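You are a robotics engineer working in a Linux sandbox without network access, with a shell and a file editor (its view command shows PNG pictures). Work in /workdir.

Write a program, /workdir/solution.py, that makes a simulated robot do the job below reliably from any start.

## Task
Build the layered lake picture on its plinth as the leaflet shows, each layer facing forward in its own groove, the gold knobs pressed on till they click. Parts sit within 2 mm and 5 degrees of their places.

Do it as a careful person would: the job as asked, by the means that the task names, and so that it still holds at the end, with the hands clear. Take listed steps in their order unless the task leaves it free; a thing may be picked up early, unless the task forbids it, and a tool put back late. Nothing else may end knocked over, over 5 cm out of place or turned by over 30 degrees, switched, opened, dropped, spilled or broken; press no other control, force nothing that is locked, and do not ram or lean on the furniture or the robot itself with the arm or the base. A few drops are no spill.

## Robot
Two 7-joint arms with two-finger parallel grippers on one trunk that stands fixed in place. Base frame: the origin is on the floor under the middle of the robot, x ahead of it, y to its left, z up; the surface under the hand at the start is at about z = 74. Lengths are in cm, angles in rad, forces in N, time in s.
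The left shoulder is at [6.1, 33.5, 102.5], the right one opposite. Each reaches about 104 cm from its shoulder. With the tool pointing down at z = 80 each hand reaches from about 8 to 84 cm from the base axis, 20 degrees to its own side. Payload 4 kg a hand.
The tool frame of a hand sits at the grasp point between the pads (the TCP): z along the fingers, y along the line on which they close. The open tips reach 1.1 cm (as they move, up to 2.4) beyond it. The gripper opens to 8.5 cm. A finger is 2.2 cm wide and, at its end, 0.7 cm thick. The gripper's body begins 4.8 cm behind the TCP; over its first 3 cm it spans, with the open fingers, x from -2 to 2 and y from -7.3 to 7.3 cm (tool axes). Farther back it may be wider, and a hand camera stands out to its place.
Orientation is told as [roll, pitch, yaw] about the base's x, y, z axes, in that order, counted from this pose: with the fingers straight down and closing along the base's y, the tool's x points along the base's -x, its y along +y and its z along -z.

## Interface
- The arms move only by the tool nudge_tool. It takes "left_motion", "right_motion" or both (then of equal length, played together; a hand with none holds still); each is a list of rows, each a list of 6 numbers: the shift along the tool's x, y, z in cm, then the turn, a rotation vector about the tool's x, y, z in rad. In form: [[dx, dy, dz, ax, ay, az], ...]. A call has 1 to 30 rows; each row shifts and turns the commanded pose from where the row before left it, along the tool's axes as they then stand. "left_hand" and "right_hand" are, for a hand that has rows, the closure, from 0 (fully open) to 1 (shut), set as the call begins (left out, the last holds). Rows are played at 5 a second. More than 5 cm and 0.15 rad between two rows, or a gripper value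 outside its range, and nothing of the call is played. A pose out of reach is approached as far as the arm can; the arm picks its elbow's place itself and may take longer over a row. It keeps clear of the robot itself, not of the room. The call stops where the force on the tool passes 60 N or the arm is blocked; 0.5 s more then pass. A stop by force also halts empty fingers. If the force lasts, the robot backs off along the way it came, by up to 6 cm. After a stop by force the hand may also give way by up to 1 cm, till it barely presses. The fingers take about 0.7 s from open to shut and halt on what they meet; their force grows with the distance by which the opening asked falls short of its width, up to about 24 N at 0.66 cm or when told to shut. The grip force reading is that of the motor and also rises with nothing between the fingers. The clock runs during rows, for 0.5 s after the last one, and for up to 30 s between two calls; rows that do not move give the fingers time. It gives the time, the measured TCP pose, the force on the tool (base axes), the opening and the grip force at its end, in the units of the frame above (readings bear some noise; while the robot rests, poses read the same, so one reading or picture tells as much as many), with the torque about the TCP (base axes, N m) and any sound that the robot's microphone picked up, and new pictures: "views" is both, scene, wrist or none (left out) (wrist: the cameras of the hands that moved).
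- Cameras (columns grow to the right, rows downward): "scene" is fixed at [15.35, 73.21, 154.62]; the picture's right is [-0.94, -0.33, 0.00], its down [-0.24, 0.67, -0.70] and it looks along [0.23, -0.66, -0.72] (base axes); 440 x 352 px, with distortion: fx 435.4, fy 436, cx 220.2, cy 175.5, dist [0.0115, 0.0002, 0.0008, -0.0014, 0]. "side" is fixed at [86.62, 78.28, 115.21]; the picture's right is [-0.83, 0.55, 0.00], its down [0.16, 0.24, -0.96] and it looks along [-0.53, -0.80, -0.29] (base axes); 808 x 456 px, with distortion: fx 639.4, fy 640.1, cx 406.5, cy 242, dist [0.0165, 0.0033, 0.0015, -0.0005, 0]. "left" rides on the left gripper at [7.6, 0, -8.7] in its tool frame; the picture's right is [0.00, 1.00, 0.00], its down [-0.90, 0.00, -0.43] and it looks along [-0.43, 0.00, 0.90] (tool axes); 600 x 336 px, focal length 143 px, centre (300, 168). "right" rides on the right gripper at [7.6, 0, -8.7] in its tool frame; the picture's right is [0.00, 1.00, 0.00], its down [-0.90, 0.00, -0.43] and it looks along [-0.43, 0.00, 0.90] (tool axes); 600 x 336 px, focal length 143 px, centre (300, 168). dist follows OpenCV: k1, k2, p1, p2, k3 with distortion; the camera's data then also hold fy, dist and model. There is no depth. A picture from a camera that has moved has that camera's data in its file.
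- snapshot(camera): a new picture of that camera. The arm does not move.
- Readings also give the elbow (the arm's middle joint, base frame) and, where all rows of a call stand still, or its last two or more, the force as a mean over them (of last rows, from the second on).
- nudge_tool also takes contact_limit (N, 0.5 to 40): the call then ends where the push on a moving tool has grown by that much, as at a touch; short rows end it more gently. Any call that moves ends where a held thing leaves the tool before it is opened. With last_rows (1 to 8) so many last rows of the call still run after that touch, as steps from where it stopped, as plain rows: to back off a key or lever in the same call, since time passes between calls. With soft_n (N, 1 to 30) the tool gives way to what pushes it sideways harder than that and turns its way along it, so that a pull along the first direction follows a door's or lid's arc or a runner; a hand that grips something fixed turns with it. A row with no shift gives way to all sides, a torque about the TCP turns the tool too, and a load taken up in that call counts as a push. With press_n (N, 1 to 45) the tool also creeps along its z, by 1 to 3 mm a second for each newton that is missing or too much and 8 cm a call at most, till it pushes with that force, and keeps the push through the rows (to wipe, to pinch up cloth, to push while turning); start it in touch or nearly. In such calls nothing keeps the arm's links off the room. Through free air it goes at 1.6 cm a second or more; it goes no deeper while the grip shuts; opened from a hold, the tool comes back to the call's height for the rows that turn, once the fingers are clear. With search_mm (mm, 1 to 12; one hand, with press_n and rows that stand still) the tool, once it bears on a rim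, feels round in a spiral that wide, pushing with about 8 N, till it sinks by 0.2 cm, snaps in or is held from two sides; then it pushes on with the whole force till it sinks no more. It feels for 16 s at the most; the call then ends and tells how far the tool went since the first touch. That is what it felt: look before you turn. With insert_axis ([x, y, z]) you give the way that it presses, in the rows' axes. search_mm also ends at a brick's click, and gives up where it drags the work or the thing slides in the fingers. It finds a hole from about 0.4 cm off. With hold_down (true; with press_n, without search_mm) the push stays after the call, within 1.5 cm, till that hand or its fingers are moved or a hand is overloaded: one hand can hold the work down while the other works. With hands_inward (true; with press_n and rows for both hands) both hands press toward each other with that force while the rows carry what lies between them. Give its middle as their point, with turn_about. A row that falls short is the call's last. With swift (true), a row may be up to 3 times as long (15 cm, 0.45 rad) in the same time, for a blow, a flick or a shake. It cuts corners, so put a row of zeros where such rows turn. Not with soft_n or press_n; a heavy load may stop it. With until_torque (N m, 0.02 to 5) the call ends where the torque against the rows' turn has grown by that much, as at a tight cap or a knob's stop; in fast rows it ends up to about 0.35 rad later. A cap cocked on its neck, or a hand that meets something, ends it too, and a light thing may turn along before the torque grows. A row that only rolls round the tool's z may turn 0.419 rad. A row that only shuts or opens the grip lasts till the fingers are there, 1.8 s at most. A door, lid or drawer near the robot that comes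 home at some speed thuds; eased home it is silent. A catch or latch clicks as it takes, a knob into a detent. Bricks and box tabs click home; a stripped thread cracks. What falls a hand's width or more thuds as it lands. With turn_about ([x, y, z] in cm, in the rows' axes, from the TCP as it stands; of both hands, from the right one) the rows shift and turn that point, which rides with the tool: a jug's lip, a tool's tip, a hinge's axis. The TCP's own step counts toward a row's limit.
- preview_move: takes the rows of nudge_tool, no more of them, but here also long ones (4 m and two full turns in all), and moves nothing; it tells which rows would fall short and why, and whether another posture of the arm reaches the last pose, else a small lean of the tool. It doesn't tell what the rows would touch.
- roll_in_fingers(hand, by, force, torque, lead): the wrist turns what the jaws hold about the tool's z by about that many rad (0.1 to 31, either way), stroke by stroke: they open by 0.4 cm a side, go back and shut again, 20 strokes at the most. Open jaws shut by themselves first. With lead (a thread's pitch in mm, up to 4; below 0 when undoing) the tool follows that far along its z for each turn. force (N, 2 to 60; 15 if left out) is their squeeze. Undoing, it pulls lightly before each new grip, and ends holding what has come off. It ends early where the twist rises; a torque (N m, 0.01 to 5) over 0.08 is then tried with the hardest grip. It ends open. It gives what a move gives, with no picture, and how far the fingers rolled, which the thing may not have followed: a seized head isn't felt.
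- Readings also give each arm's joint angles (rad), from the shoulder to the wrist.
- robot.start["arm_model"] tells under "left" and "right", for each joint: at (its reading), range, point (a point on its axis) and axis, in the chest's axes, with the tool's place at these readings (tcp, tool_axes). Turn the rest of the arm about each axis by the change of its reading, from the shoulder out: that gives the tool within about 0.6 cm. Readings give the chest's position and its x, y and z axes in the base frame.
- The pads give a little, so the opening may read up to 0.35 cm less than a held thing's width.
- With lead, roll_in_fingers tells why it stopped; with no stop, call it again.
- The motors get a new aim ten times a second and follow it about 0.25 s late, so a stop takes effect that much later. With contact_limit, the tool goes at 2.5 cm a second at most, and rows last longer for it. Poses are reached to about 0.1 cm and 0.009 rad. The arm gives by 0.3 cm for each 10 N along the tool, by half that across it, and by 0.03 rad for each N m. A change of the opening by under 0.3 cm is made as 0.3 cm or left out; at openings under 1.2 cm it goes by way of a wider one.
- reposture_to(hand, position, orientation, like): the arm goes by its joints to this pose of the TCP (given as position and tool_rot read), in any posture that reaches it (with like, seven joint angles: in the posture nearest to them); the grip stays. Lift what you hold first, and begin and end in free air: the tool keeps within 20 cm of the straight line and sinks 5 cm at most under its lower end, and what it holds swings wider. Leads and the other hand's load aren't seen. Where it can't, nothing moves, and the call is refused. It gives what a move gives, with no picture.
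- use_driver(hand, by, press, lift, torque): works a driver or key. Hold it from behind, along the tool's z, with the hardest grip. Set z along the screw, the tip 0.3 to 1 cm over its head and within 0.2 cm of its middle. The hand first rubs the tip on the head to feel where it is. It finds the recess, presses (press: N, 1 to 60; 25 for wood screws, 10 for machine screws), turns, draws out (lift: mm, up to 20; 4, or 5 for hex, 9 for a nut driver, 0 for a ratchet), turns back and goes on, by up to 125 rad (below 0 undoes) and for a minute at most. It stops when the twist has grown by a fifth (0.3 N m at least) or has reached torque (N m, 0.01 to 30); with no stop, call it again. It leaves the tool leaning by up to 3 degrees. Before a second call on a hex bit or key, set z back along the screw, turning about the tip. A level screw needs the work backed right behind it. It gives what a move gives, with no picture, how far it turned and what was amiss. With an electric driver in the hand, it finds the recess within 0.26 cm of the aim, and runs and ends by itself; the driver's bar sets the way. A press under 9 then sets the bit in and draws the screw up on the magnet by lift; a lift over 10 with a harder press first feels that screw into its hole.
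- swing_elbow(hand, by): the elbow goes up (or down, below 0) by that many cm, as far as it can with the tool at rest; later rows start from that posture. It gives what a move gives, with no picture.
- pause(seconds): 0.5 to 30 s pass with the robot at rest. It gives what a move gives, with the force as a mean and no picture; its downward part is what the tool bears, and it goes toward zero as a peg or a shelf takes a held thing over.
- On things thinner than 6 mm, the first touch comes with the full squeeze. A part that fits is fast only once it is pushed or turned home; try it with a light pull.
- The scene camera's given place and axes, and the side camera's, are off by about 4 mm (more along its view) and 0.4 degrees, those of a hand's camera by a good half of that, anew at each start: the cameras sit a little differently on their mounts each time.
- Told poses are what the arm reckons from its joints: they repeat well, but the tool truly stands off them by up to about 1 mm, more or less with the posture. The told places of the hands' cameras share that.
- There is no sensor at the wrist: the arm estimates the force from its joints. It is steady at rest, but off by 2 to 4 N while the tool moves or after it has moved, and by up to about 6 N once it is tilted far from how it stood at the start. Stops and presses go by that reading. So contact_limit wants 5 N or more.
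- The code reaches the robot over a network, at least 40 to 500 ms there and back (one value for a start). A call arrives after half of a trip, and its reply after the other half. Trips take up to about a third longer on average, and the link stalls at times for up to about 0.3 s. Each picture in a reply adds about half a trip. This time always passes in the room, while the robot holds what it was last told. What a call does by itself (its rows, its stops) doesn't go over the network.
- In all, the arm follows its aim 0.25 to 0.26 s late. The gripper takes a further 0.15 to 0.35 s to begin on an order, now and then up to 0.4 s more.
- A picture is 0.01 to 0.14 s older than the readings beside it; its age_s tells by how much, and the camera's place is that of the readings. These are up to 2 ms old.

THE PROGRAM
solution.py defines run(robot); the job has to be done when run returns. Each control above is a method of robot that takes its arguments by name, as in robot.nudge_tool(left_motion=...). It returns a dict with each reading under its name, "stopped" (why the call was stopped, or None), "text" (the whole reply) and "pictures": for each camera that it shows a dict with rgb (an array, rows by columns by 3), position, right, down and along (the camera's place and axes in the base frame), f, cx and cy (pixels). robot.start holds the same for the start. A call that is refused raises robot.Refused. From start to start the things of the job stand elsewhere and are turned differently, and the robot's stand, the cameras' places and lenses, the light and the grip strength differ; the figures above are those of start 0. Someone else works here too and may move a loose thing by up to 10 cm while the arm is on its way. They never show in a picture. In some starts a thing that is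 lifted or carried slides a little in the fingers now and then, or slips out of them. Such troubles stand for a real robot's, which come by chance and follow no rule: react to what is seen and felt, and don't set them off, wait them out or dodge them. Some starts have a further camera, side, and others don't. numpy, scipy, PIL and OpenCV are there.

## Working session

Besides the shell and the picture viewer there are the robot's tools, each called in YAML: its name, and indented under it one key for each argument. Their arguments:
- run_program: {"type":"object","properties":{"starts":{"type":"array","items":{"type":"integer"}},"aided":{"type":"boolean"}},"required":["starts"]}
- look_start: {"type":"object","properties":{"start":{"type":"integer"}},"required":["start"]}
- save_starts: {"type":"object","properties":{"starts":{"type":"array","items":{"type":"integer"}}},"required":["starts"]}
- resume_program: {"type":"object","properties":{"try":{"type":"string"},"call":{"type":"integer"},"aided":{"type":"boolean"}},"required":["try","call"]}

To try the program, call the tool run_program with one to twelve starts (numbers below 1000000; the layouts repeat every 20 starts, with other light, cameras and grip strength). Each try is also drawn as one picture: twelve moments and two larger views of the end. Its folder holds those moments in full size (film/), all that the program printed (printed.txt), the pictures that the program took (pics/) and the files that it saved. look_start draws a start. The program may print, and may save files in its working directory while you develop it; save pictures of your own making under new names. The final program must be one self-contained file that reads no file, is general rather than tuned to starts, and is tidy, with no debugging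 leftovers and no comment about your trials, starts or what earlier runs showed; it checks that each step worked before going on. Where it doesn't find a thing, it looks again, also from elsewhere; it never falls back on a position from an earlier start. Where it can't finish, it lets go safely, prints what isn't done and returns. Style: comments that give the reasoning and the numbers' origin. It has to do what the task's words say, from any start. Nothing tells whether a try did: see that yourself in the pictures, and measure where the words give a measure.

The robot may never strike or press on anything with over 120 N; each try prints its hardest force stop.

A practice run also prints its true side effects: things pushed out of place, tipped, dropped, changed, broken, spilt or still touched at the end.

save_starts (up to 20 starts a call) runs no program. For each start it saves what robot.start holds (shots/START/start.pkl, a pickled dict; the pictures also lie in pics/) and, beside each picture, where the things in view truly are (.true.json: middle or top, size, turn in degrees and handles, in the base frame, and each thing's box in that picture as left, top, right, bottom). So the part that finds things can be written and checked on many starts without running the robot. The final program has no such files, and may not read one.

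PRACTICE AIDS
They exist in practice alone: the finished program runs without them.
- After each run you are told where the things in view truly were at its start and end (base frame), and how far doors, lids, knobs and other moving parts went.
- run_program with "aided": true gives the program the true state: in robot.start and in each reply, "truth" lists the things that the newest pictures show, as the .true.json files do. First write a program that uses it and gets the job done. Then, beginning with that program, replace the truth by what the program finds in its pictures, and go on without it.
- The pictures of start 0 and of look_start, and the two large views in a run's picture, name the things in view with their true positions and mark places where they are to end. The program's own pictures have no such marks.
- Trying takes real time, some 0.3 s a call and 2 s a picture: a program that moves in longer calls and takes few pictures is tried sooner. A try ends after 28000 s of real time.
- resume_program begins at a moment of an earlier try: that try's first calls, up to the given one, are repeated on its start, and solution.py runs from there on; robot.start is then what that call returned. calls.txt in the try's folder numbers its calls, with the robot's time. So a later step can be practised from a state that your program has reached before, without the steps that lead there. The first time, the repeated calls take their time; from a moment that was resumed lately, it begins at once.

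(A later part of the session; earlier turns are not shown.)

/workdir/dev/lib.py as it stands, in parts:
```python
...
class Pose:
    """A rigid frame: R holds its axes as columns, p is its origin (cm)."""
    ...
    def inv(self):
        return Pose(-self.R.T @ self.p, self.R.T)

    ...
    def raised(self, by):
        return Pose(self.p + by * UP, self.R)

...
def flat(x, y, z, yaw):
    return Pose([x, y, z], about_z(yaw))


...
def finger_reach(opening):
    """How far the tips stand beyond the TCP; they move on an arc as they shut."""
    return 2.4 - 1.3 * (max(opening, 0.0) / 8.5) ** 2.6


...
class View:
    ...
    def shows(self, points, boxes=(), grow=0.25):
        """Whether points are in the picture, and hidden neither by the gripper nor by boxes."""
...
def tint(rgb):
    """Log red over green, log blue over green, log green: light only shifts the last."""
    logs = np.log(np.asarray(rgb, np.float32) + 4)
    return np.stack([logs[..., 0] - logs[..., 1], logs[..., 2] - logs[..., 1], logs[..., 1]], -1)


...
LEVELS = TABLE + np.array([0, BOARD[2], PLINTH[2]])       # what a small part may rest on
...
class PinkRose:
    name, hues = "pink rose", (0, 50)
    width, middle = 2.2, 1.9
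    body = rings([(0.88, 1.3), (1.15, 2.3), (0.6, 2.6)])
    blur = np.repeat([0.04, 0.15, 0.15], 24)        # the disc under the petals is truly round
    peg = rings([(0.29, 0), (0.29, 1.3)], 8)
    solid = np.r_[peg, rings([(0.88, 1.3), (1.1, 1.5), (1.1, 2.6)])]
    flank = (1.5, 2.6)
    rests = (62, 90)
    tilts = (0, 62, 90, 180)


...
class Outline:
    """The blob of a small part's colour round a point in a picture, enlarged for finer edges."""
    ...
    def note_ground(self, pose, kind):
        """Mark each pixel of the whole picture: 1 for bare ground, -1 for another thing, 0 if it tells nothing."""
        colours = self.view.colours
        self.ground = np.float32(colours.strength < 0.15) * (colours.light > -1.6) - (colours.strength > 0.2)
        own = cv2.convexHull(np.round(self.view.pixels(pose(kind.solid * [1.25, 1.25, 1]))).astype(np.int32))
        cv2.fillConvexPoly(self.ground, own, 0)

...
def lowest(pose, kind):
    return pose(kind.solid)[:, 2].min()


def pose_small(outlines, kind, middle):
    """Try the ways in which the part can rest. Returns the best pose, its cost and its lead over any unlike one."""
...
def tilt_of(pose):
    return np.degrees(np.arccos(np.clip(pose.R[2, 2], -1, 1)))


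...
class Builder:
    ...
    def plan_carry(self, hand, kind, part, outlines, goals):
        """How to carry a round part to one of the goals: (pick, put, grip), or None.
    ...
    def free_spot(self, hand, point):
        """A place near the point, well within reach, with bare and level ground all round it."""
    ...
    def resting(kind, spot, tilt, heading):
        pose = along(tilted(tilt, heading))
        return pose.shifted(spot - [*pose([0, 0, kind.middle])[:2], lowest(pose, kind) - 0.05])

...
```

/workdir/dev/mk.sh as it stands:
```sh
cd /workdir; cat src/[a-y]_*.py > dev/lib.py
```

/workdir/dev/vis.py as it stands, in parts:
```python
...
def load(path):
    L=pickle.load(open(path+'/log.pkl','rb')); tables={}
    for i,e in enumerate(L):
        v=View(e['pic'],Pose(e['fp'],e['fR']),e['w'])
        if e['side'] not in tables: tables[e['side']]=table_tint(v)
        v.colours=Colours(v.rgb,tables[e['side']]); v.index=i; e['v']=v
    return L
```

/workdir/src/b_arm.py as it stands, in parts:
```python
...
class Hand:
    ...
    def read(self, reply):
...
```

```bash
cd /workdir && cat src/n_small.py dev/e8.py dev/rec.py dev/res.py dev/t34.py dev/t35.py dev/vis.py
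```

```text
    # ---- knobs and roses

    def obstacles(self):
        """What the gripper has to keep off, but for the table and the small loose things."""
        x, y, z = PLINTH
        # The leaflet leans back by some 30 degrees from a foot that lies 16 cm or more beyond the boards' middle.
        leaflet = Pose([self.leaflet_x, self.plinth.p[1], TABLE], turn([0, 0.5, 0]))
        return [Box(self.plinth, [-x, -y, -z], [x, y, 0]),
                Box(self.plinth * Pose([0, SLOT[1], 0]), [-PLATE[0], -PANEL[1], 0], [PLATE[0], PANEL[1], PANEL[2] + PLATE[2]]),
                Box(self.board, np.negative(BOARD), [*BOARD[:2], 0]),
                Box(self.rack_board, np.negative(BOARD), [*BOARD[:2], 1.2]),
                Box(leaflet, [0, -32, 0], [30, 32, 32]),
                *(Box(self.plinth * seat, [-1, -1, 0], [1, 1, height]) for seat, height in self.crowns)]

    def close_looks(self, hand, point, taken):
        """Pictures of a point from three sides and from 15 cm up; from sides other than those already taken."""
        boxes, hull = self.obstacles(), np.r_[BODY, finger_points(6, 7)]
        options, extra = [], []
        for z in (15, 20, 24):
            for yaw in np.arange(12) * np.pi / 6:
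                poses = [camera_over(point + about_z(yaw) @ [x, y, 0], point[2] + z, yaw) for x, y in ((2, -8), (-7, 0), (2, 8))]
                poses = [pose for pose in poses if clearance(pose(hull), boxes) > 1.2
                         and not any(box.hides(pose(MOUNT.p), point[None], 1.3)[0] for box in boxes[1:2])]
                ways = [pose for a, b in zip(poses, poses[1:]) for pose in hand.line(b, 2, a)]
                if len(poses) > 1 and all(clearance(pose(hull), boxes) > 0.8 for pose in ways):
                    options.append(poses)
                    extra.append(z + 6 * (3 - len(poses)) + sum(8 * np.cos(yaw - view.tool.yaw) ** 2 for view in taken[:1]))
            if sum(len(poses) == 3 for poses in options) > 4:
                break
        poses = self.easiest(hand, options, lambda poses: poses, np.array(extra))
        self.approach(hand, poses[0], 7.0)
        views = [hand.look()]
        for pose in poses[1:]:
            hand.move(pose)
            views.append(hand.look())
        return views

    def approach(self, hand, goal, opening=None):
        """Go to a pose: low, if the way there is free, else over the frame."""
        low = max(min(hand.aim.p[2], goal.p[2] + 4), goal.p[2], TABLE + 8)
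        way, hull = hand.route(goal, low, hand.aim, hand.q), np.r_[BODY, finger_points(2, 7), [[0, 0, 5]]]
        boxes = self.obstacles()
        free = way and all(clearance(pose(hull), boxes) > 1.5 for pose in way[0] if pose.p[2] >= low - 0.01)
        hand.travel(goal, low if free else hand.safe, opening)

    def inspect(self, hand, kind, point):
        """Look closely at a spot. Returns the pose of the part there and its outlines, or None."""
        views = []
        for _ in range(3):
            views += self.close_looks(hand, point, views)
            outlines = [o for o in (Outline(view, point, kind, hand.table) for view in views) if 1.5 < o.area < 7]
            if len(outlines) < 2 or (kind is not PinkRose and (goldness(outlines) > 0) != (kind is Knob)):
                note("  not", kind.name, point, len(outlines), len(outlines) > 1 and goldness(outlines))
                return None
            pose, cost, lead = pose_small(outlines, kind, point)
            note("  small", kind.name, views[-1].index, pose([0, 0, 1 if kind is Knob else 1.3]), pose.R[:, 2], "cost %.2f lead %.2f" % (cost, lead))
            point = pose([0, 0, kind.middle])
            if cost > 2.2:                # not the same in all pictures: it may have been moved meanwhile
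                views = []
            elif lead > 0.3 or len(views) > 3:
                # What rests on a level top has that top's height, which is known better than it is seen.
                gap = LEVELS - lowest(pose, kind)
                gap = gap[np.abs(gap).argmin()]
                pose = pose.raised(gap * (-0.2 < gap < 0.45))
                for outline in outlines:
                    outline.note_ground(pose, kind)
                return pose, outlines
        return None

    def locate(self, hand, kind):
        """Find a loose part of this kind, from one high place after another."""
        middle = (self.plinth.p[:2] + self.board.p[:2]) / 2
        places = [middle + [-4, 0], middle + [8, 0], self.plinth.p[:2] + [-8, 14], self.plinth.p[:2] + [8, 12],
                  self.board.p[:2] + [-8, -14]]
        tried = []
        for place in [None] * (self.overview is not None) + places:
            if place is not None:
                self.overview = self.look_down(hand, place, TOP + 26, [0, np.pi])
            for point in small_spots(self.overview, kind, self.obstacles()[1:2]):
                taken = tried + self.emptied * (place is None) + [(self.plinth * seat).p for seat, _ in self.crowns]
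                if point[0] > self.leaflet_x + 3 or any(np.linalg.norm((point - other)[:2]) < 2 for other in taken):
                    continue
                found = self.inspect(hand, kind, point)
                if found:
                    self.emptied.append(point)
                    return found
                tried.append(point)
            if place is not None:
                self.emptied = []
        raise Trouble("no loose %s is to be seen" % kind.name)

    def plan_carry(self, hand, kind, part, outlines, goals):
        """How to carry a round part to one of the goals: (pick, put, grip), or None.

        The tool leans against the part's axis; about that axis it is free to turn, at both ends.
        """
        boxes, best = self.obstacles(), (np.inf, None)
        fingers, wide = finger_points(kind.width, kind.width + 1.2), finger_points(kind.width, kind.width + 2) * [1.4, 1, 1]
        spins = [flat(0, 0, 0, yaw) for yaw in np.radians(np.arange(0, 360, 20))]

        def ends(places, grip, loose):
            found = []
            for place in (place * spin for place in places for spin in spins):
                tool = place * grip
                if tool.R[2, 2] > -np.cos(0.9) or abs(tool.R[2, 1]) > 0.35:
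                    continue
                room = clearance(tool(BODY), boxes)
                q = hand.chain.posture(tool.raised(2), margin=0.25) if room > 0.7 and self_clear(tool) else None
                if q is not None and not (loose and occupied(tool(BODY), outlines).any()):
                    cost = 4 * max(abs(q[6]) - 2.2, 0) + 30 * bool(q[2]) + 30 * (1 + tool.R[2, 2]) + 20 * abs(tool.R[2, 1])
                    crowd = occupied(tool(wide), outlines).sum() if loose else 0
                    found.append((cost + 6 * max(2 - room, 0) + 0.3 * crowd, q[6], place))
            return found

        for lean in np.radians(sorted(np.arange(-135, 136, 7.5), key=abs)):
            tilts = np.radians([tilt_of(part), tilt_of(goals[0])])
            grips = round_grips(kind, lean) if all(abs(abs(lean) - tilt) < 0.9 for tilt in tilts) else []
            if not grips or 30 * max(1 - np.cos(abs(lean) - tilt) for tilt in tilts) + 8 * grips[0][0] > best[0]:
                continue
            picks = ends([part], grips[len(grips) // 3][1], True)
            puts = ends(goals, grips[len(grips) // 3][1], False) if picks else []
            for flaw, grip in grips if puts else []:
                free = [end for end in puts if clearance((end[2] * grip)(fingers), boxes) > 0.12]
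                pairs = [(a[0] + b[0] + 8 * flaw + 0.7 * abs(a[1] - b[1]) + 0.5 * abs(a[1] - hand.q[6] - hand.q[2]), (a[2], b[2], grip))
                         for a in picks if free and clearance((a[2] * grip)(fingers), boxes) > 0.15
                         and not occupied((a[2] * grip)(fingers), outlines).any() for b in free]
                best = min([best] + pairs, key=lambda option: option[0])
                if 8 * flaw > best[0]:
                    break
        return best[1]


    def take_small(self, hand, kind, part, grip):
        self.approach(hand, (part * grip).raised(3.5), kind.width + 1.2)
        shift = seen_shift(hand, hand.look(), kind, part)
        note("  before grip", shift)
        if shift is None or np.linalg.norm(shift) > 0.6:
            raise Trouble("the %s isn't where it was" % kind.name)
        held, view = self.take(hand, part, grip, kind.width)
        hand.safe = CLEAR + 2
        hand.move((hand.aim.raised(2), 0.7))
        return held, view

    def free_spot(self, hand, point):
        """A place near the point, well within reach, with bare and level ground all round it."""
        bare = np.nan_to_num(plan(self.overview, self.overview.colours.plain, TABLE + 0.4)) > 0.5
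        on = footprint(self.board, BOARD[0] - 3, BOARD[1] - 3)
        off = ~footprint(self.board, BOARD[0] + 3, BOARD[1] + 3) & ~footprint(self.rack_board, BOARD[0] + 3, BOARD[1] + 3)
        room = ndimage.distance_transform_edt(ndimage.binary_closing(bare)) * CELL * (on | off)

        def distance(other):
            return np.linalg.norm(GRID - other[:2], axis=-1)

        cost = (0.2 * distance(point) + np.abs(distance(hand.chain.points[1]) - 40) + 8 * np.maximum(5 - room, 0)
                + 2 * np.maximum(22 - distance(self.plinth.p), 0) + 2 * np.maximum(34 - GRID[..., 0], 0)
                + 2 * np.maximum(GRID[..., 0] + 12 - self.leaflet_x, 0) + 1000 * (room < 2.5))
        at = np.unravel_index(cost.argmin(), cost.shape)
        if room[at] < 2.5:
            raise Trouble("there is no free place on the table")
        return np.r_[GRID[at], TABLE + BOARD[2] * on[at]]

    @staticmethod
    def resting(kind, spot, tilt, heading):
        pose = along(tilted(tilt, heading))
        return pose.shifted(spot - [*pose([0, 0, kind.middle])[:2], lowest(pose, kind) - 0.05])

    def put_down(self, hand, kind, goal):
        """Set a held knob or rose down, the tool at this pose, and draw back."""
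        hand.travel(goal.raised(2.2), hand.safe)
        hand.touch(goal.p[2])
        hand.grip(kind.width + 0.9)
        hand.safe = CLEAR
        hand.move(hand.aim.raised(4))

    def fetch_small(self, hand, kind, goal):
        """Pick up a part in a grip that will do at the goal; one that lies awkwardly is first turned over."""
        def onward(part, outlines):
            # Only a standing knob can be held deep enough in the pads for its pin.
            lying = kind is Knob and tilt_of(part) > 20
            return self.plan_carry(hand, kind, part, outlines, [self.resting(kind, spot, 0, 0) if lying else goal]), lying

        found = self.locate(hand, kind)
        for _ in range(4):
            part, outlines = found
            spot = self.free_spot(hand, part.p)
            way, detour = onward(part, outlines)
            for tilt in kind.rests:
                if way is None:
                    rests = [self.resting(kind, spot, tilt, heading) for heading in range(0, 360 if tilt else 1, 45)]
                    good = [rest for rest in rests if onward(rest, [])[0]]
                    way, detour = self.plan_carry(hand, kind, part, outlines, good or rests), True
            if way is None:
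                break
            pick, put, grip = way
            note("  way", detour, spot, "lean %.0f pick %.0f put %.0f" % (180 - tilt_of(grip), 180 - tilt_of(pick * grip), 180 - tilt_of(put * grip)), grip.R[2, 0] < 0, grip.inv([0, 0, np.mean(kind.flank)]))
            held, view = self.take_small(hand, kind, pick, grip)
            if not detour:
                return held, put, view
            self.put_down(hand, kind, put * held.inv)
            self.emptied = [point for point in self.emptied if np.linalg.norm(point - spot) > 3]
            found = self.inspect(hand, kind, put([0, 0, kind.middle]))
            if found is None:
                break
        raise Trouble("the %s can't be gripped as it lies" % kind.name)

    def set_knob(self, sign):
        hand = self.use(self.right)
        top = Pose([0, SLOT[1], PANEL[2] + PLATE[2]])
        seat = top * Pose([sign * SLOT[0], 0, 0])
        held, put, first = self.fetch_small(hand, Knob, self.plinth * seat)
        grip = (self.plinth * seat).inv * put * held.inv
        # The frame has some play on the plinth, so the pin is found from the plate, seen from right above it.
        view = self.hover(hand, lambda plinth: (plinth * seat * grip * Pose(-MOUNT.p * [1, 1, 0])).raised(3.5),
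                          lambda view: [Box(view.tool * held, [-1, -1, 0], [1, 1, 3.5])])
        plate, fit = refine([view], self.plinth * top, fitted_plate_edges, [0.15, 0.15, 0.03, 0, 0, 0.01], (3, 1.5))
        note("  plate", view.index, fit.x[:3], np.degrees(fit.x[5]), fit.error[:2], fit.count, fit.sought)
        note("  in hand", *[None if s is None else v.tool.R.T @ s for v in (first, view) for s in [seen_shift(hand, v, Knob, v.tool * held)]])
        home = plate * top.inv * seat * grip
        depth = PIN - PLATE[2]
        # A touch off the pin's middle tells how far the knob has slid in the pads.
        aside = home.shifted(0.35 * home.R[:, 1])
        hand.move(aside.raised(3.5), aside.raised(depth + 2))
        rim = hand.touch(home.p[2] + depth - 0.25)
        note("  rim %.2f" % (rim - home.p[2] - depth))
        if not hand.feed(home, rim, max(rim - depth, home.p[2]) + 0.2, pattern(0.11, 0.4)):
            raise Trouble("the knob doesn't go on its pin")
        pin = (hand.pose * held).p
        hand.grip(Knob.width + 0.8)
        hand.safe = CLEAR
        hand.move(hand.aim.raised(3.5))
        self.crowns.append((seat, 2.0))
        # The pads would slide along the knob before it clicks, so their tips press it home.
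        over = hand_down([*pin[:2], (self.plinth * seat).p[2] + 2.0 + finger_reach(0)], hand.aim.yaw + np.pi)
        hand.move(over.raised(1.5), opening=0)
        hand.grip(0)
        hand.lower(over.p[2] - 0.5, 0.2)
        note("  top", hand.pose.p - over.p, hand.reply["text"][-200:].split("\n")[-1])
        for force in (12, 18, 24, 30, 36):
            hand.press(force, 5)
            note("  press", force, hand.pose.p - over.p, hand.force, [l for l in hand.reply["text"].split("\n") if not l.startswith(("left", "right", "chest", "time"))], [k for k in hand.reply if not k.startswith(("left", "right", "chest", "time"))])
        hand.move(hand.aim.raised(4))

    def set_rose(self, kind, sign):
        hand = self.use(self.right)
        seat = Pose([sign * ROSE_HOLE[0], ROSE_HOLE[1], -PEG])
        # The pads reach past the flower for a surer hold; the rose drops the last 0.55 cm by itself.
        held, put, first = self.fetch_small(hand, kind, (self.plinth * seat).raised(0.55))
        grip = (self.plinth * seat).inv * put.raised(-0.55) * held.inv
        view = self.hover(hand, lambda plinth: plinth * Pose([0, -3.5, PEG + 2.2]) * seat * grip,
                          lambda view: [Box(view.tool * held, [-1.2, -1.2, -1], [1.2, 1.2, 2.6])])
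        plinth, fit = refine([view], self.plinth, plinth_edges, [0.15, 0.15, 0.03, 0, 0, 0.01], (3, 1.5), self.boxes())
        note("  front", view.index, fit.x[:3], np.degrees(fit.x[5]), fit.error[:2], fit.count, fit.sought)
        home = plinth * seat * grip
        # A touch beside the hole tells how far the rose has slid in the pads.
        aside = home.shifted(-sign * plinth.R[:, 0])
        hand.move(aside.raised(PEG + 2.2))
        rim = hand.touch(home.p[2] + PEG - 0.25)
        slid = rim - home.p[2] - PEG
        shifts = [seen_shift(hand, first, kind, first.tool * held), seen_shift(hand, view, kind, (view.tool * held).raised(-slid))]
        note("  rim %.2f" % slid, *[None if s is None else v.tool.R.T @ s for v, s in zip((first, view), shifts)])
        end = max(rim - PEG, home.p[2] + 0.55) + 0.05
        if not hand.feed(home, rim, end, pattern(0.1, 0.05)):
            hand.press(9, 2, search_mm=4)
            note("  search", hand.pose.p - home.p, "%.2f %.2f" % (rim - hand.pose.p[2], rim - end))
            if hand.pose.p[2] > rim - 0.6 * (rim - end) and not hand.feed(home, rim, end, pattern(0.11, 0.4)):
                raise Trouble("the %s doesn't go into its hole" % kind.name)
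        hand.grip(kind.width + 0.6)
        hand.safe = CLEAR
        hand.move(hand.aim.raised(3))
        self.crowns.append((seat, 2.6))
        # The lower edge of the shut fingertips feels for the flower's top.
        edge = min(([x, 0, finger_reach(0)] for x in (-1.1, 1.1)), key=lambda point: home(point)[2])
        over = home.shifted((plinth * seat)([0, 0, 2.6]) - home(edge))
        hand.move(over.raised(1.5), opening=0)
        hand.grip(0)
        note("  rose top %.2f" % (hand.touch(over.p[2] - 0.6) - over.p[2]))
        hand.move(hand.aim.raised(4))
        hand.look()

LAYERS_TOO = False
def run(robot):
    robot=Spy(robot); b=Builder(robot)
    def attempt(f,*a):
        for k in range(3):
            note('==',f.__name__,a,'call',robot.n,'t%.0f'%robot.t)
            try: return f(*a)
            except Trouble as why:
                note('!!',f.__name__,a,why,robot.n); print('!!',f.__name__,a,why)
                for h in (b.left,b.right):
                    if isinstance(why,Lost): h.safe=CLEAR; h.sure=False; h.grip(3)
                    if h.safe>CLEAR or (h.closure==1 and h.width>0.1):
                        h.look(); h.move(h.aim.raised(6)); h.look(); raise
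        raise Trouble('gave up')
    try:
        attempt(b.survey)
        for sign in sorted((-1,1),key=lambda s:-np.linalg.norm(b.plinth([s*7,0,0])-b.board.p)): attempt(b.set_side,sign)
        if LAYERS_TOO:
            for n in LAYERS: attempt(b.set_layer,n)
        attempt(b.set_plate)
        for s in (-1,1): attempt(b.set_knob,s)
        attempt(b.set_rose,GreenRose,1); attempt(b.set_rose,PinkRose,-1)
        b.look_down(b.right,b.plinth([0,-6,0]),TOP+20)
    except Exception:
        note(traceback.format_exc()[-700:])
    finally:
        save()


# ---- development only: keep every picture with the truth beside it
import pickle, sys, os, traceback
np.set_printoptions(suppress=True, precision=2, linewidth=200)
LOG = []
TRUTH = {}
NOTES = open('notes.txt', 'w')
def note(*a):
    print(*a, file=NOTES, flush=True)
class Spy:
    def __init__(self, robot):
        self.r = robot; self.start = robot.start; self.Refused = robot.Refused; self.n = 0; self.t = 0
        self.keep(robot.start)
    def keep(self, reply):
        self.truth = reply.get('truth') or getattr(self, 'truth', None)
        if 'time_s' in reply and 'left_position' in reply: self.arm = reply
        self.t = reply.get('time_s', self.t)
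    def __getattr__(self, name):
        def call(**k):
            if name == 'swing_elbow': note('   before swing', np.array(self.arm[k['hand'] + '_joint angles']))
            reply = getattr(self.r, name)(**k); self.n += 1; self.keep(reply); self.last = reply
            if name != 'snapshot' and name != 'preview_move':
                s = 'left' if 'left_motion' in k or k.get('hand') == 'left' else 'right'
                opts = {a: b for a, b in k.items() if not a.endswith('_motion') and a not in ('position', 'like', 'orientation')}
                if name != 'nudge_tool' or reply['stopped'] or 'reach' in reply['text'] or 'heard' in reply['text'] or 'sound' in reply['text']:
                    extra = [l for l in reply['text'].split('\n') if not l.startswith(('left_', 'right_', 'chest', 'time_s'))]
                    note('   #%d t%.0f' % (self.n, self.t), name[:5], s[0], opts, np.array(reply[s + '_position']), 'F', np.array(reply[s + '_force']), 'w', reply[s + '_gripper_width'], ' | '.join(e.split('; the commanded')[0] for e in extra if 'joints allow' not in e)[:230], np.array(reply[s + '_joint angles']) if name != 'nudge_tool' else '')
            return reply
        return call
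_look = Hand.look
def look(self, *a, **k):
    aim = self.aim
    v = _look(self, *a, **k); r = self.robot.last
    f = sys._getframe(1); tag = f.f_code.co_name + '<' + f.f_back.f_code.co_name
    LOG.append(dict(tag=tag, n=self.robot.n, side=self.side, pic=r['pictures'][self.side], ap=aim.p, aR=aim.R, w=self.width, q=self.q,
                    fp=self.fix.p, fR=self.fix.R, truth=r.get('truth'), t=self.robot.t))
    v.index = len(LOG) - 1
    if 0.1 < self.width and self.closure == 1 and r.get('truth'):
        t = min((t for t in r['truth'] if 'board' not in t['name'] and 'plinth' not in t['name']), default=None,
                key=lambda t: np.linalg.norm(np.array(t['centre']) - v.tool([0, 0, {12.9: 4.4, 1.4: 4.1}.get(t['size'][0], 1.8)])))
        if t: note('  ~true in hand', v.index, t['name'], v.tool.inv(t['centre']), 'tilt', t['tilt'])
    return v
Hand.look = look
def save():
    pickle.dump(LOG, open('log.pkl', 'wb'))

def restore(robot, run):
    """dev: the builder's state after the top plate of an earlier try"""
    L = pickle.load(open('/workdir/runs/%s/log.pkl' % run, 'rb'))
    b = Builder(robot); T = {}
    for e in L:
        h = getattr(b, e['side']); h.fix = Pose(e['fp'], e['fR'])
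        if h.table is None: h.table = table_tint(View(e['pic'], Pose(), e['w']))
        for t in e['truth'] or []: T[t['name']] = t
    P = lambda n, z: flat(*T[n]['centre'][:2], z, np.radians(T[n]['yaw']))
    b.plinth, b.board, b.rack_board = P('picture plinth', 76.4), P('picture frame board', 74.8) * flat(0,0,0,np.pi/2), P('picture layer board', 74.8) * flat(0,0,0,np.pi/2)
    b.leaflet_x = b.board.p[0] + 16; b.calibrated = {b.left, b.right}; b.parked = {b.left}
    for s in (-1, 1): b.built.append((flat(s * SLOT[0], SLOT[1], 0, np.pi * (s > 0)), *SIDE_BOX))
    for k in range(7): b.built.append((Pose([0, SLOT[1] + GROOVE_PITCH * (3 - k), 0]), *LAYER_BOX))
    seat = Pose([0, SLOT[1], PANEL[2] + PLATE[2]]); b.built.append((seat, *PLATE_BOX)); b.marks = [(seat, fitted_plate_edges)]
    b.right.closure = 1 - b.right.width / 8.5
    b.track_plinth(b.right.look())
    return b
# offline test of the planner
exec(open('dev/vis.py').read())
D=pickle.load(open('dev/small.pkl','rb')); Ls={}
class R: pass
for n,(s,ids,t) in enumerate(D):
    if len(sys.argv)>1 and str(n) not in sys.argv[1:]: continue
    if s not in Ls: Ls[s]=load(f'runs/012_start{s}')
    L=Ls[s]; T={}
    for e in L:
        for u in e['truth'] or []: T[u['name']]=u
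    r=R(); r.start=pickle.load(open(f'shots/{s%20}/start.pkl','rb')); b=Builder(r)
    P = lambda n, z: flat(*T[n]['centre'][:2], z, np.radians(T[n]['yaw']))
    b.plinth, b.board, b.rack_board = P('picture plinth', 76.4), P('picture frame board', 74.8) * flat(0,0,0,np.pi/2), P('picture layer board', 74.8) * flat(0,0,0,np.pi/2)
    b.leaflet_x=b.board.p[0]+16
    V=[L[i]['v'] for i in ids]; table=(tint(V[0].rgb)-V[0].colours.tint)[0,0]
    kind=Knob if t['name'][0]=='g' else PinkRose if n in (0,4,7,11,15,19) else GreenRose
    c=np.r_[t['centre'][:2],75.7]
    O=[Outline(v,c,kind,table) for v in V if v.shows(c[None],grow=0.6)[0]]
    pose,cost,lead=pose_small(O,kind,c); gap=LEVELS-lowest(pose,kind); gap=gap[np.abs(gap).argmin()]; pose=pose.raised(gap*(-.2<gap<.45))
    for o in O: o.note_ground(pose,kind)
    seat=Pose([6.95,1.4,10.5]) if kind is Knob else Pose([4 if kind is GreenRose else -4,-3.5,-0.55])
    t0=time.time(); way=b.plan_carry(b.right,kind,pose,O,[b.plinth*seat]); dt=time.time()-t0
    if way is None: print(n,kind.name,t['centre'],t['tilt'],'NONE %.1fs'%dt); continue
    pick,put,grip=way; ln=lambda p:round(np.degrees(np.arccos(-p.R[2,2])))
    print(n,kind.name,t['centre'],t['tilt'],'%.1fs'%dt,'lean',ln(grip)*np.sign(-grip.R[2,0]),'mid',grip.inv([0,0,np.mean(kind.flank)])-[0,0,finger_reach(kind.width)],'pick',ln(pick*grip),round(np.degrees((pick*grip).yaw)),'put yaw',round(np.degrees((b.plinth.inv*put*grip).yaw)))
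exec(open('dev/vis.py').read())
L=load('runs/013_start37'); ims=[]
for i in (5,6,7,8,9,11,19,20,36,37,38,39):
    v=L[i]['v']; ims.append(label(crop(v,[300,185],75,60,3,1.3,gamma=0.8),i))
grid(ims,4)
exec(open('/workdir/dev/lib.py').read())
def note(*a): pass
import pickle,glob,json,sys
np.set_printoptions(suppress=True,precision=2,linewidth=220)
def truth(e,name): return [t for t in e['truth'] if t['name']==name]
def crop(v,c,hw,hh,s=6,gain=1.0,pts=(),gamma=1.0):
    x0,y0=int(c[0]-hw),int(c[1]-hh)
    M=np.array([[1/s,0,x0-.5+.5/s],[0,1/s,y0-.5+.5/s]])
    im=cv2.warpAffine(np.ascontiguousarray(v.rgb[:,:,::-1]),M,(2*hw*s,2*hh*s),flags=cv2.INTER_CUBIC|cv2.WARP_INVERSE_MAP)
    im=(np.clip(im*gain/255,0,1)**gamma*255).astype(np.uint8)
    for P,col in pts:
        for u in np.reshape(P,(-1,2)): cv2.circle(im,(int((u[0]-x0+.5)*s),int((u[1]-y0+.5)*s)),1,col,-1)
    return im
def grid(ims,cols,f='v/a.png'):
    H=max(i.shape[0] for i in ims);W=max(i.shape[1] for i in ims)
    ims=[cv2.copyMakeBorder(i,0,H-i.shape[0],0,W-i.shape[1],0) for i in ims]
    while len(ims)%cols: ims.append(np.zeros_like(ims[0]))
    cv2.imwrite('/workdir/'+f,np.vstack([np.hstack(ims[r:r+cols]) for r in range(0,len(ims),cols)]))
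def label(im,t):
    cv2.putText(im,str(t),(3,13),0,0.45,(0,255,255),1); return im
def foundpts(F,i,v,part,cam=None):
    P,n,t=F.found[i]; at=v.pixels(part(P),cam); return [(at,(0,255,0)),(at+n*(t-(at*n).sum(1))[:,None],(0,0,255))]
def load(path):
    L=pickle.load(open(path+'/log.pkl','rb')); tables={}
    for i,e in enumerate(L):
        v=View(e['pic'],Pose(e['fp'],e['fR']),e['w'])
        if e['side'] not in tables: tables[e['side']]=table_tint(v)
        v.colours=Colours(v.rgb,tables[e['side']]); v.index=i; e['v']=v
    return L
```

```bash
cd /workdir && sh dev/mk.sh && cat > dev/t36.py <<'E'
# offline test of the detour planner
exec(open('dev/vis.py').read())
D=pickle.load(open('dev/small.pkl','rb')); Ls={}
class R: pass
for n,(s,ids,t) in enumerate(D):
    if len(sys.argv)>1 and str(n) not in sys.argv[1:]: continue
    if s not in Ls: Ls[s]=load(f'runs/012_start{s}')
    L=Ls[s]; T={}
    for e in L:
        for u in e['truth'] or []: T[u['name']]=u
    r=R(); r.start=pickle.load(open(f'shots/{s%20}/start.pkl','rb')); b=Builder(r)
    P = lambda n, z: flat(*T[n]['centre'][:2], z, np.radians(T[n]['yaw']))
    b.plinth, b.board, b.rack_board = P('picture plinth', 76.4), P('picture frame board', 74.8) * flat(0,0,0,np.pi/2), P('picture layer board', 74.8) * flat(0,0,0,np.pi/2)
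    b.leaflet_x=b.board.p[0]+16
    b.overview=[e['v'] for e in L if 'look_down' in e['tag'] and e['side']=='right'][-1]
    V=[L[i]['v'] for i in ids]; table=(tint(V[0].rgb)-V[0].colours.tint)[0,0]
    kind=Knob if t['name'][0]=='g' else PinkRose if n in (0,4,7,11,15,19) else GreenRose
    c=np.r_[t['centre'][:2],75.7]
    O=[Outline(v,c,kind,table) for v in V if v.shows(c[None],grow=0.6)[0]]
    pose,cost,lead=pose_small(O,kind,c); gap=LEVELS-lowest(pose,kind); gap=gap[np.abs(gap).argmin()]; pose=pose.raised(gap*(-.2<gap<.45))
    for o in O: o.note_ground(pose,kind)
    seat=Pose([6.95,1.4,10.5]) if kind is Knob else Pose([4 if kind is GreenRose else -4,-3.5,-0.55])
    goal=b.plinth*seat; hand=b.right
    t0=time.time()
    def onward(part, outlines):
        lying = kind is Knob and tilt_of(part) > 20
        return b.plan_carry(hand, kind, part, outlines, [b.resting(kind, spot, 0, 0) if lying else goal]), lying
    spot=b.free_spot(hand,pose.p); way,detour=onward(pose,O); info=''
    for tilt in kind.rests:
        if way is None:
            rests = [b.resting(kind, spot, tilt, heading) for heading in range(0, 360 if tilt else 1, 45)]
            good = [rest for rest in rests if onward(rest, [])[0]]
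            way, detour = b.plan_carry(hand, kind, pose, O, good or rests), True
            info+=' rest%d good%d'%(tilt,len(good))
    dt=time.time()-t0
    if way is None: print(n,s,kind.name,t['centre'],t['tilt'],pose.R[:,2],spot,info,'NONE %.1fs'%dt); continue
    pick,put,grip=way; ln=lambda p:round(np.degrees(np.arccos(-p.R[2,2])))
    print(n,s,kind.name,t['centre'],t['tilt'],'%.1fs'%dt,detour,spot,info,'lean',ln(grip)*np.sign(-grip.R[2,0]),'mid',grip.inv([0,0,np.mean(kind.flank)])-[0,0,finger_reach(kind.width)],'pick',ln(pick*grip),round(np.degrees((pick*grip).yaw)),'put',ln(put*grip),round(np.degrees((b.plinth.inv*put*grip).yaw)))
E
python3 dev/t36.py
```

```text
0 33 pink rose [24.6, -17.8, 74.8] 62 5.0s True [ 39.7 -13.5  74.8]  rest62 good8 lean 68.0 mid [ 0.   0.  -0.9] pick 6 9 put 6 26
1 33 green rose [41.1, -19.2, 76.1] 0 1.0s False [ 39.7 -13.5  74.8]  lean -23.0 mid [ 0.   0.  -0.9] pick 23 80 put 23 100
2 33 gold knob [31.6, -16.5, 75.8] 0 2.3s False [ 39.7 -13.5  74.8]  lean 0.0 mid [ 0.    0.   -0.75] pick 0 140 put 0 -180
3 33 gold knob [22.9, -6.1, 74.9] 87 4.2s True [ 39.7 -13.5  74.8]  rest0 good1 rest90 good5 lean -90.0 mid [ 0.    0.   -0.75] pick 0 165 put 0 161
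4 24 pink rose [30.1, -19.8, 76.4] 3 0.9s False [ 40.3 -33.6  74.8]  lean -23.0 mid [ 0.8  0.  -0.6] pick 23 -100 put 23 100
5 24 green rose [37.2, -19.0, 75.6] 61 3.6s True [ 40.3 -33.6  74.8]  rest62 good7 lean -75.0 mid [-0.    0.   -0.75] pick 13 99 put 13 -29
6 24 gold knob [29.0, -10.8, 75.0] 0 1.4s False [ 40.3 -33.6  74.8]  lean 0.0 mid [ 0.    0.   -0.75] pick 0 140 put 0 20
7 37 pink rose [31.2, -1.4, 75.3] 0 0.7s False [ 37.9 -15.6  74.8]  lean -23.0 mid [ 0.   0.  -0.9] pick 23 120 put 23 100
8 37 green rose [41.0, -8.0, 76.1] 0 0.6s False [ 37.9 -15.6  74.8]  lean -23.0 mid [ 0.   0.  -0.9] pick 23 100 put 23 100
9 37 gold knob [26.6, -20.9, 75.8] 0 1.8s False [ 37.9 -15.6  74.8]  lean 0.0 mid [ 0.    0.   -0.75] pick 0 180 put 0 -120
10 37 gold knob [24.9, -9.7, 75.8] 0 1.6s False [ 37.9 -15.6  74.8]  lean 0.0 mid [ 0.    0.   -0.75] pick 0 160 put 0 -140
11 46 pink rose [49.5, -9.8, 74.8] 62 0.1s False [ 44.2 -21.3  74.8]  lean 45.0 mid [-0.4   0.   -0.15] pick 23 -79 put 45 -80
12 46 green rose [39.2, -25.8, 76.1] 0 0.9s False [ 45.1 -24.6  74.8]  lean -23.0 mid [ 0.   0.  -0.9] pick 23 80 put 23 100
13 46 gold knob [56.9, -9.7, 74.9] 90 6.7s True [ 44.2 -21.3  74.8]  rest0 good1 rest90 good6 lean 90.0 mid [ 0.    0.   -0.75] pick 0 -93 put 0 -104
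14 46 gold knob [44.3, -9.8, 74.9] 90 7.4s True [ 44.2 -21.3  74.8]  rest0 good1 rest90 good6 lean -105.0 mid [-0.4  0.  -0.6] pick 15 87 put 15 31
15 55 pink rose [38.9, -4.8, 74.8] 62 0.1s False [ 39.7 -14.1  74.8]  lean 45.0 mid [ 0.    0.   -0.75] pick 17 -84 put 45 -80
16 55 green rose [47.1, -1.3, 75.3] 0 0.6s False [ 39.7 -14.1  74.8]  lean -23.0 mid [ 0.   0.  -0.9] pick 23 100 put 23 100
17 55 gold knob [22.6, -10.1, 74.9] 90 4.4s True [ 39.7 -14.1  74.8]  rest0 good1 rest90 good5 lean -90.0 mid [ 0.    0.   -0.75] pick 0 177 put 0 126
18 55 gold knob [28.5, -8.1, 75.8] 0 2.7s False [ 39.7 -14.1  74.8]  lean 0.0 mid [ 0.    0.   -0.75] pick 0 100 put 0 100
19 58 pink rose [47.2, -12.1, 75.3] 180 [ 0.  0. -1.] [ 42.4 -26.1  74.8]  rest62 good8 rest90 good5 NONE 2.2s
20 58 green rose [35.8, -35.2, 76.1] 0 1.1s False [ 48.1 -33.9  74.8]  lean -23.0 mid [ 0.   0.  -0.9] pick 23 80 put 23 100
21 58 gold knob [34.1, -26.8, 75.0] 0 3.5s False [ 42.4 -26.1  74.8]  lean 0.0 mid [ 0.8   0.   -0.75] pick 0 0 put 0 0
22 58 gold knob [48.4, -27.7, 75.8] 0 2.7s False [ 48.1 -33.9  74.8]  lean 0.0 mid [ 0.    0.   -0.75] pick 0 100 put 0 120
```

```bash
cd /workdir && python3 - <<'E'
import re
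p='src/f_small.py'; s=open(p).read()
s=s.replace("    rests = (62, 90)\n","    rests = (62, 90, 114)                           # from 114 degrees it rolls over on its side\n")
open(p,'w').write(s)
p='src/n_small.py'; s=open(p).read()
s=s.replace("np.arange(-135, 136, 7.5)","np.arange(-172.5, 181, 7.5)")
open(p,'w').write(s)
E
sh dev/mk.sh; python3 dev/t36.py 19 3; cat dev/lib.py dev/rec.py dev/e8.py > solution.py
```

```text
3 33 gold knob [22.9, -6.1, 74.9] 87 4.0s True [ 39.7 -13.5  74.8]  rest0 good1 rest90 good5 lean -90.0 mid [ 0.    0.   -0.75] pick 0 165 put 0 161
19 58 pink rose [47.2, -12.1, 75.3] 180 2.7s True [ 42.4 -26.1  74.8]  rest62 good8 rest90 good5 rest114 good0 lean -142.0 mid [ 0.8   0.   -0.15] pick 38 -91 put 28 -103
```

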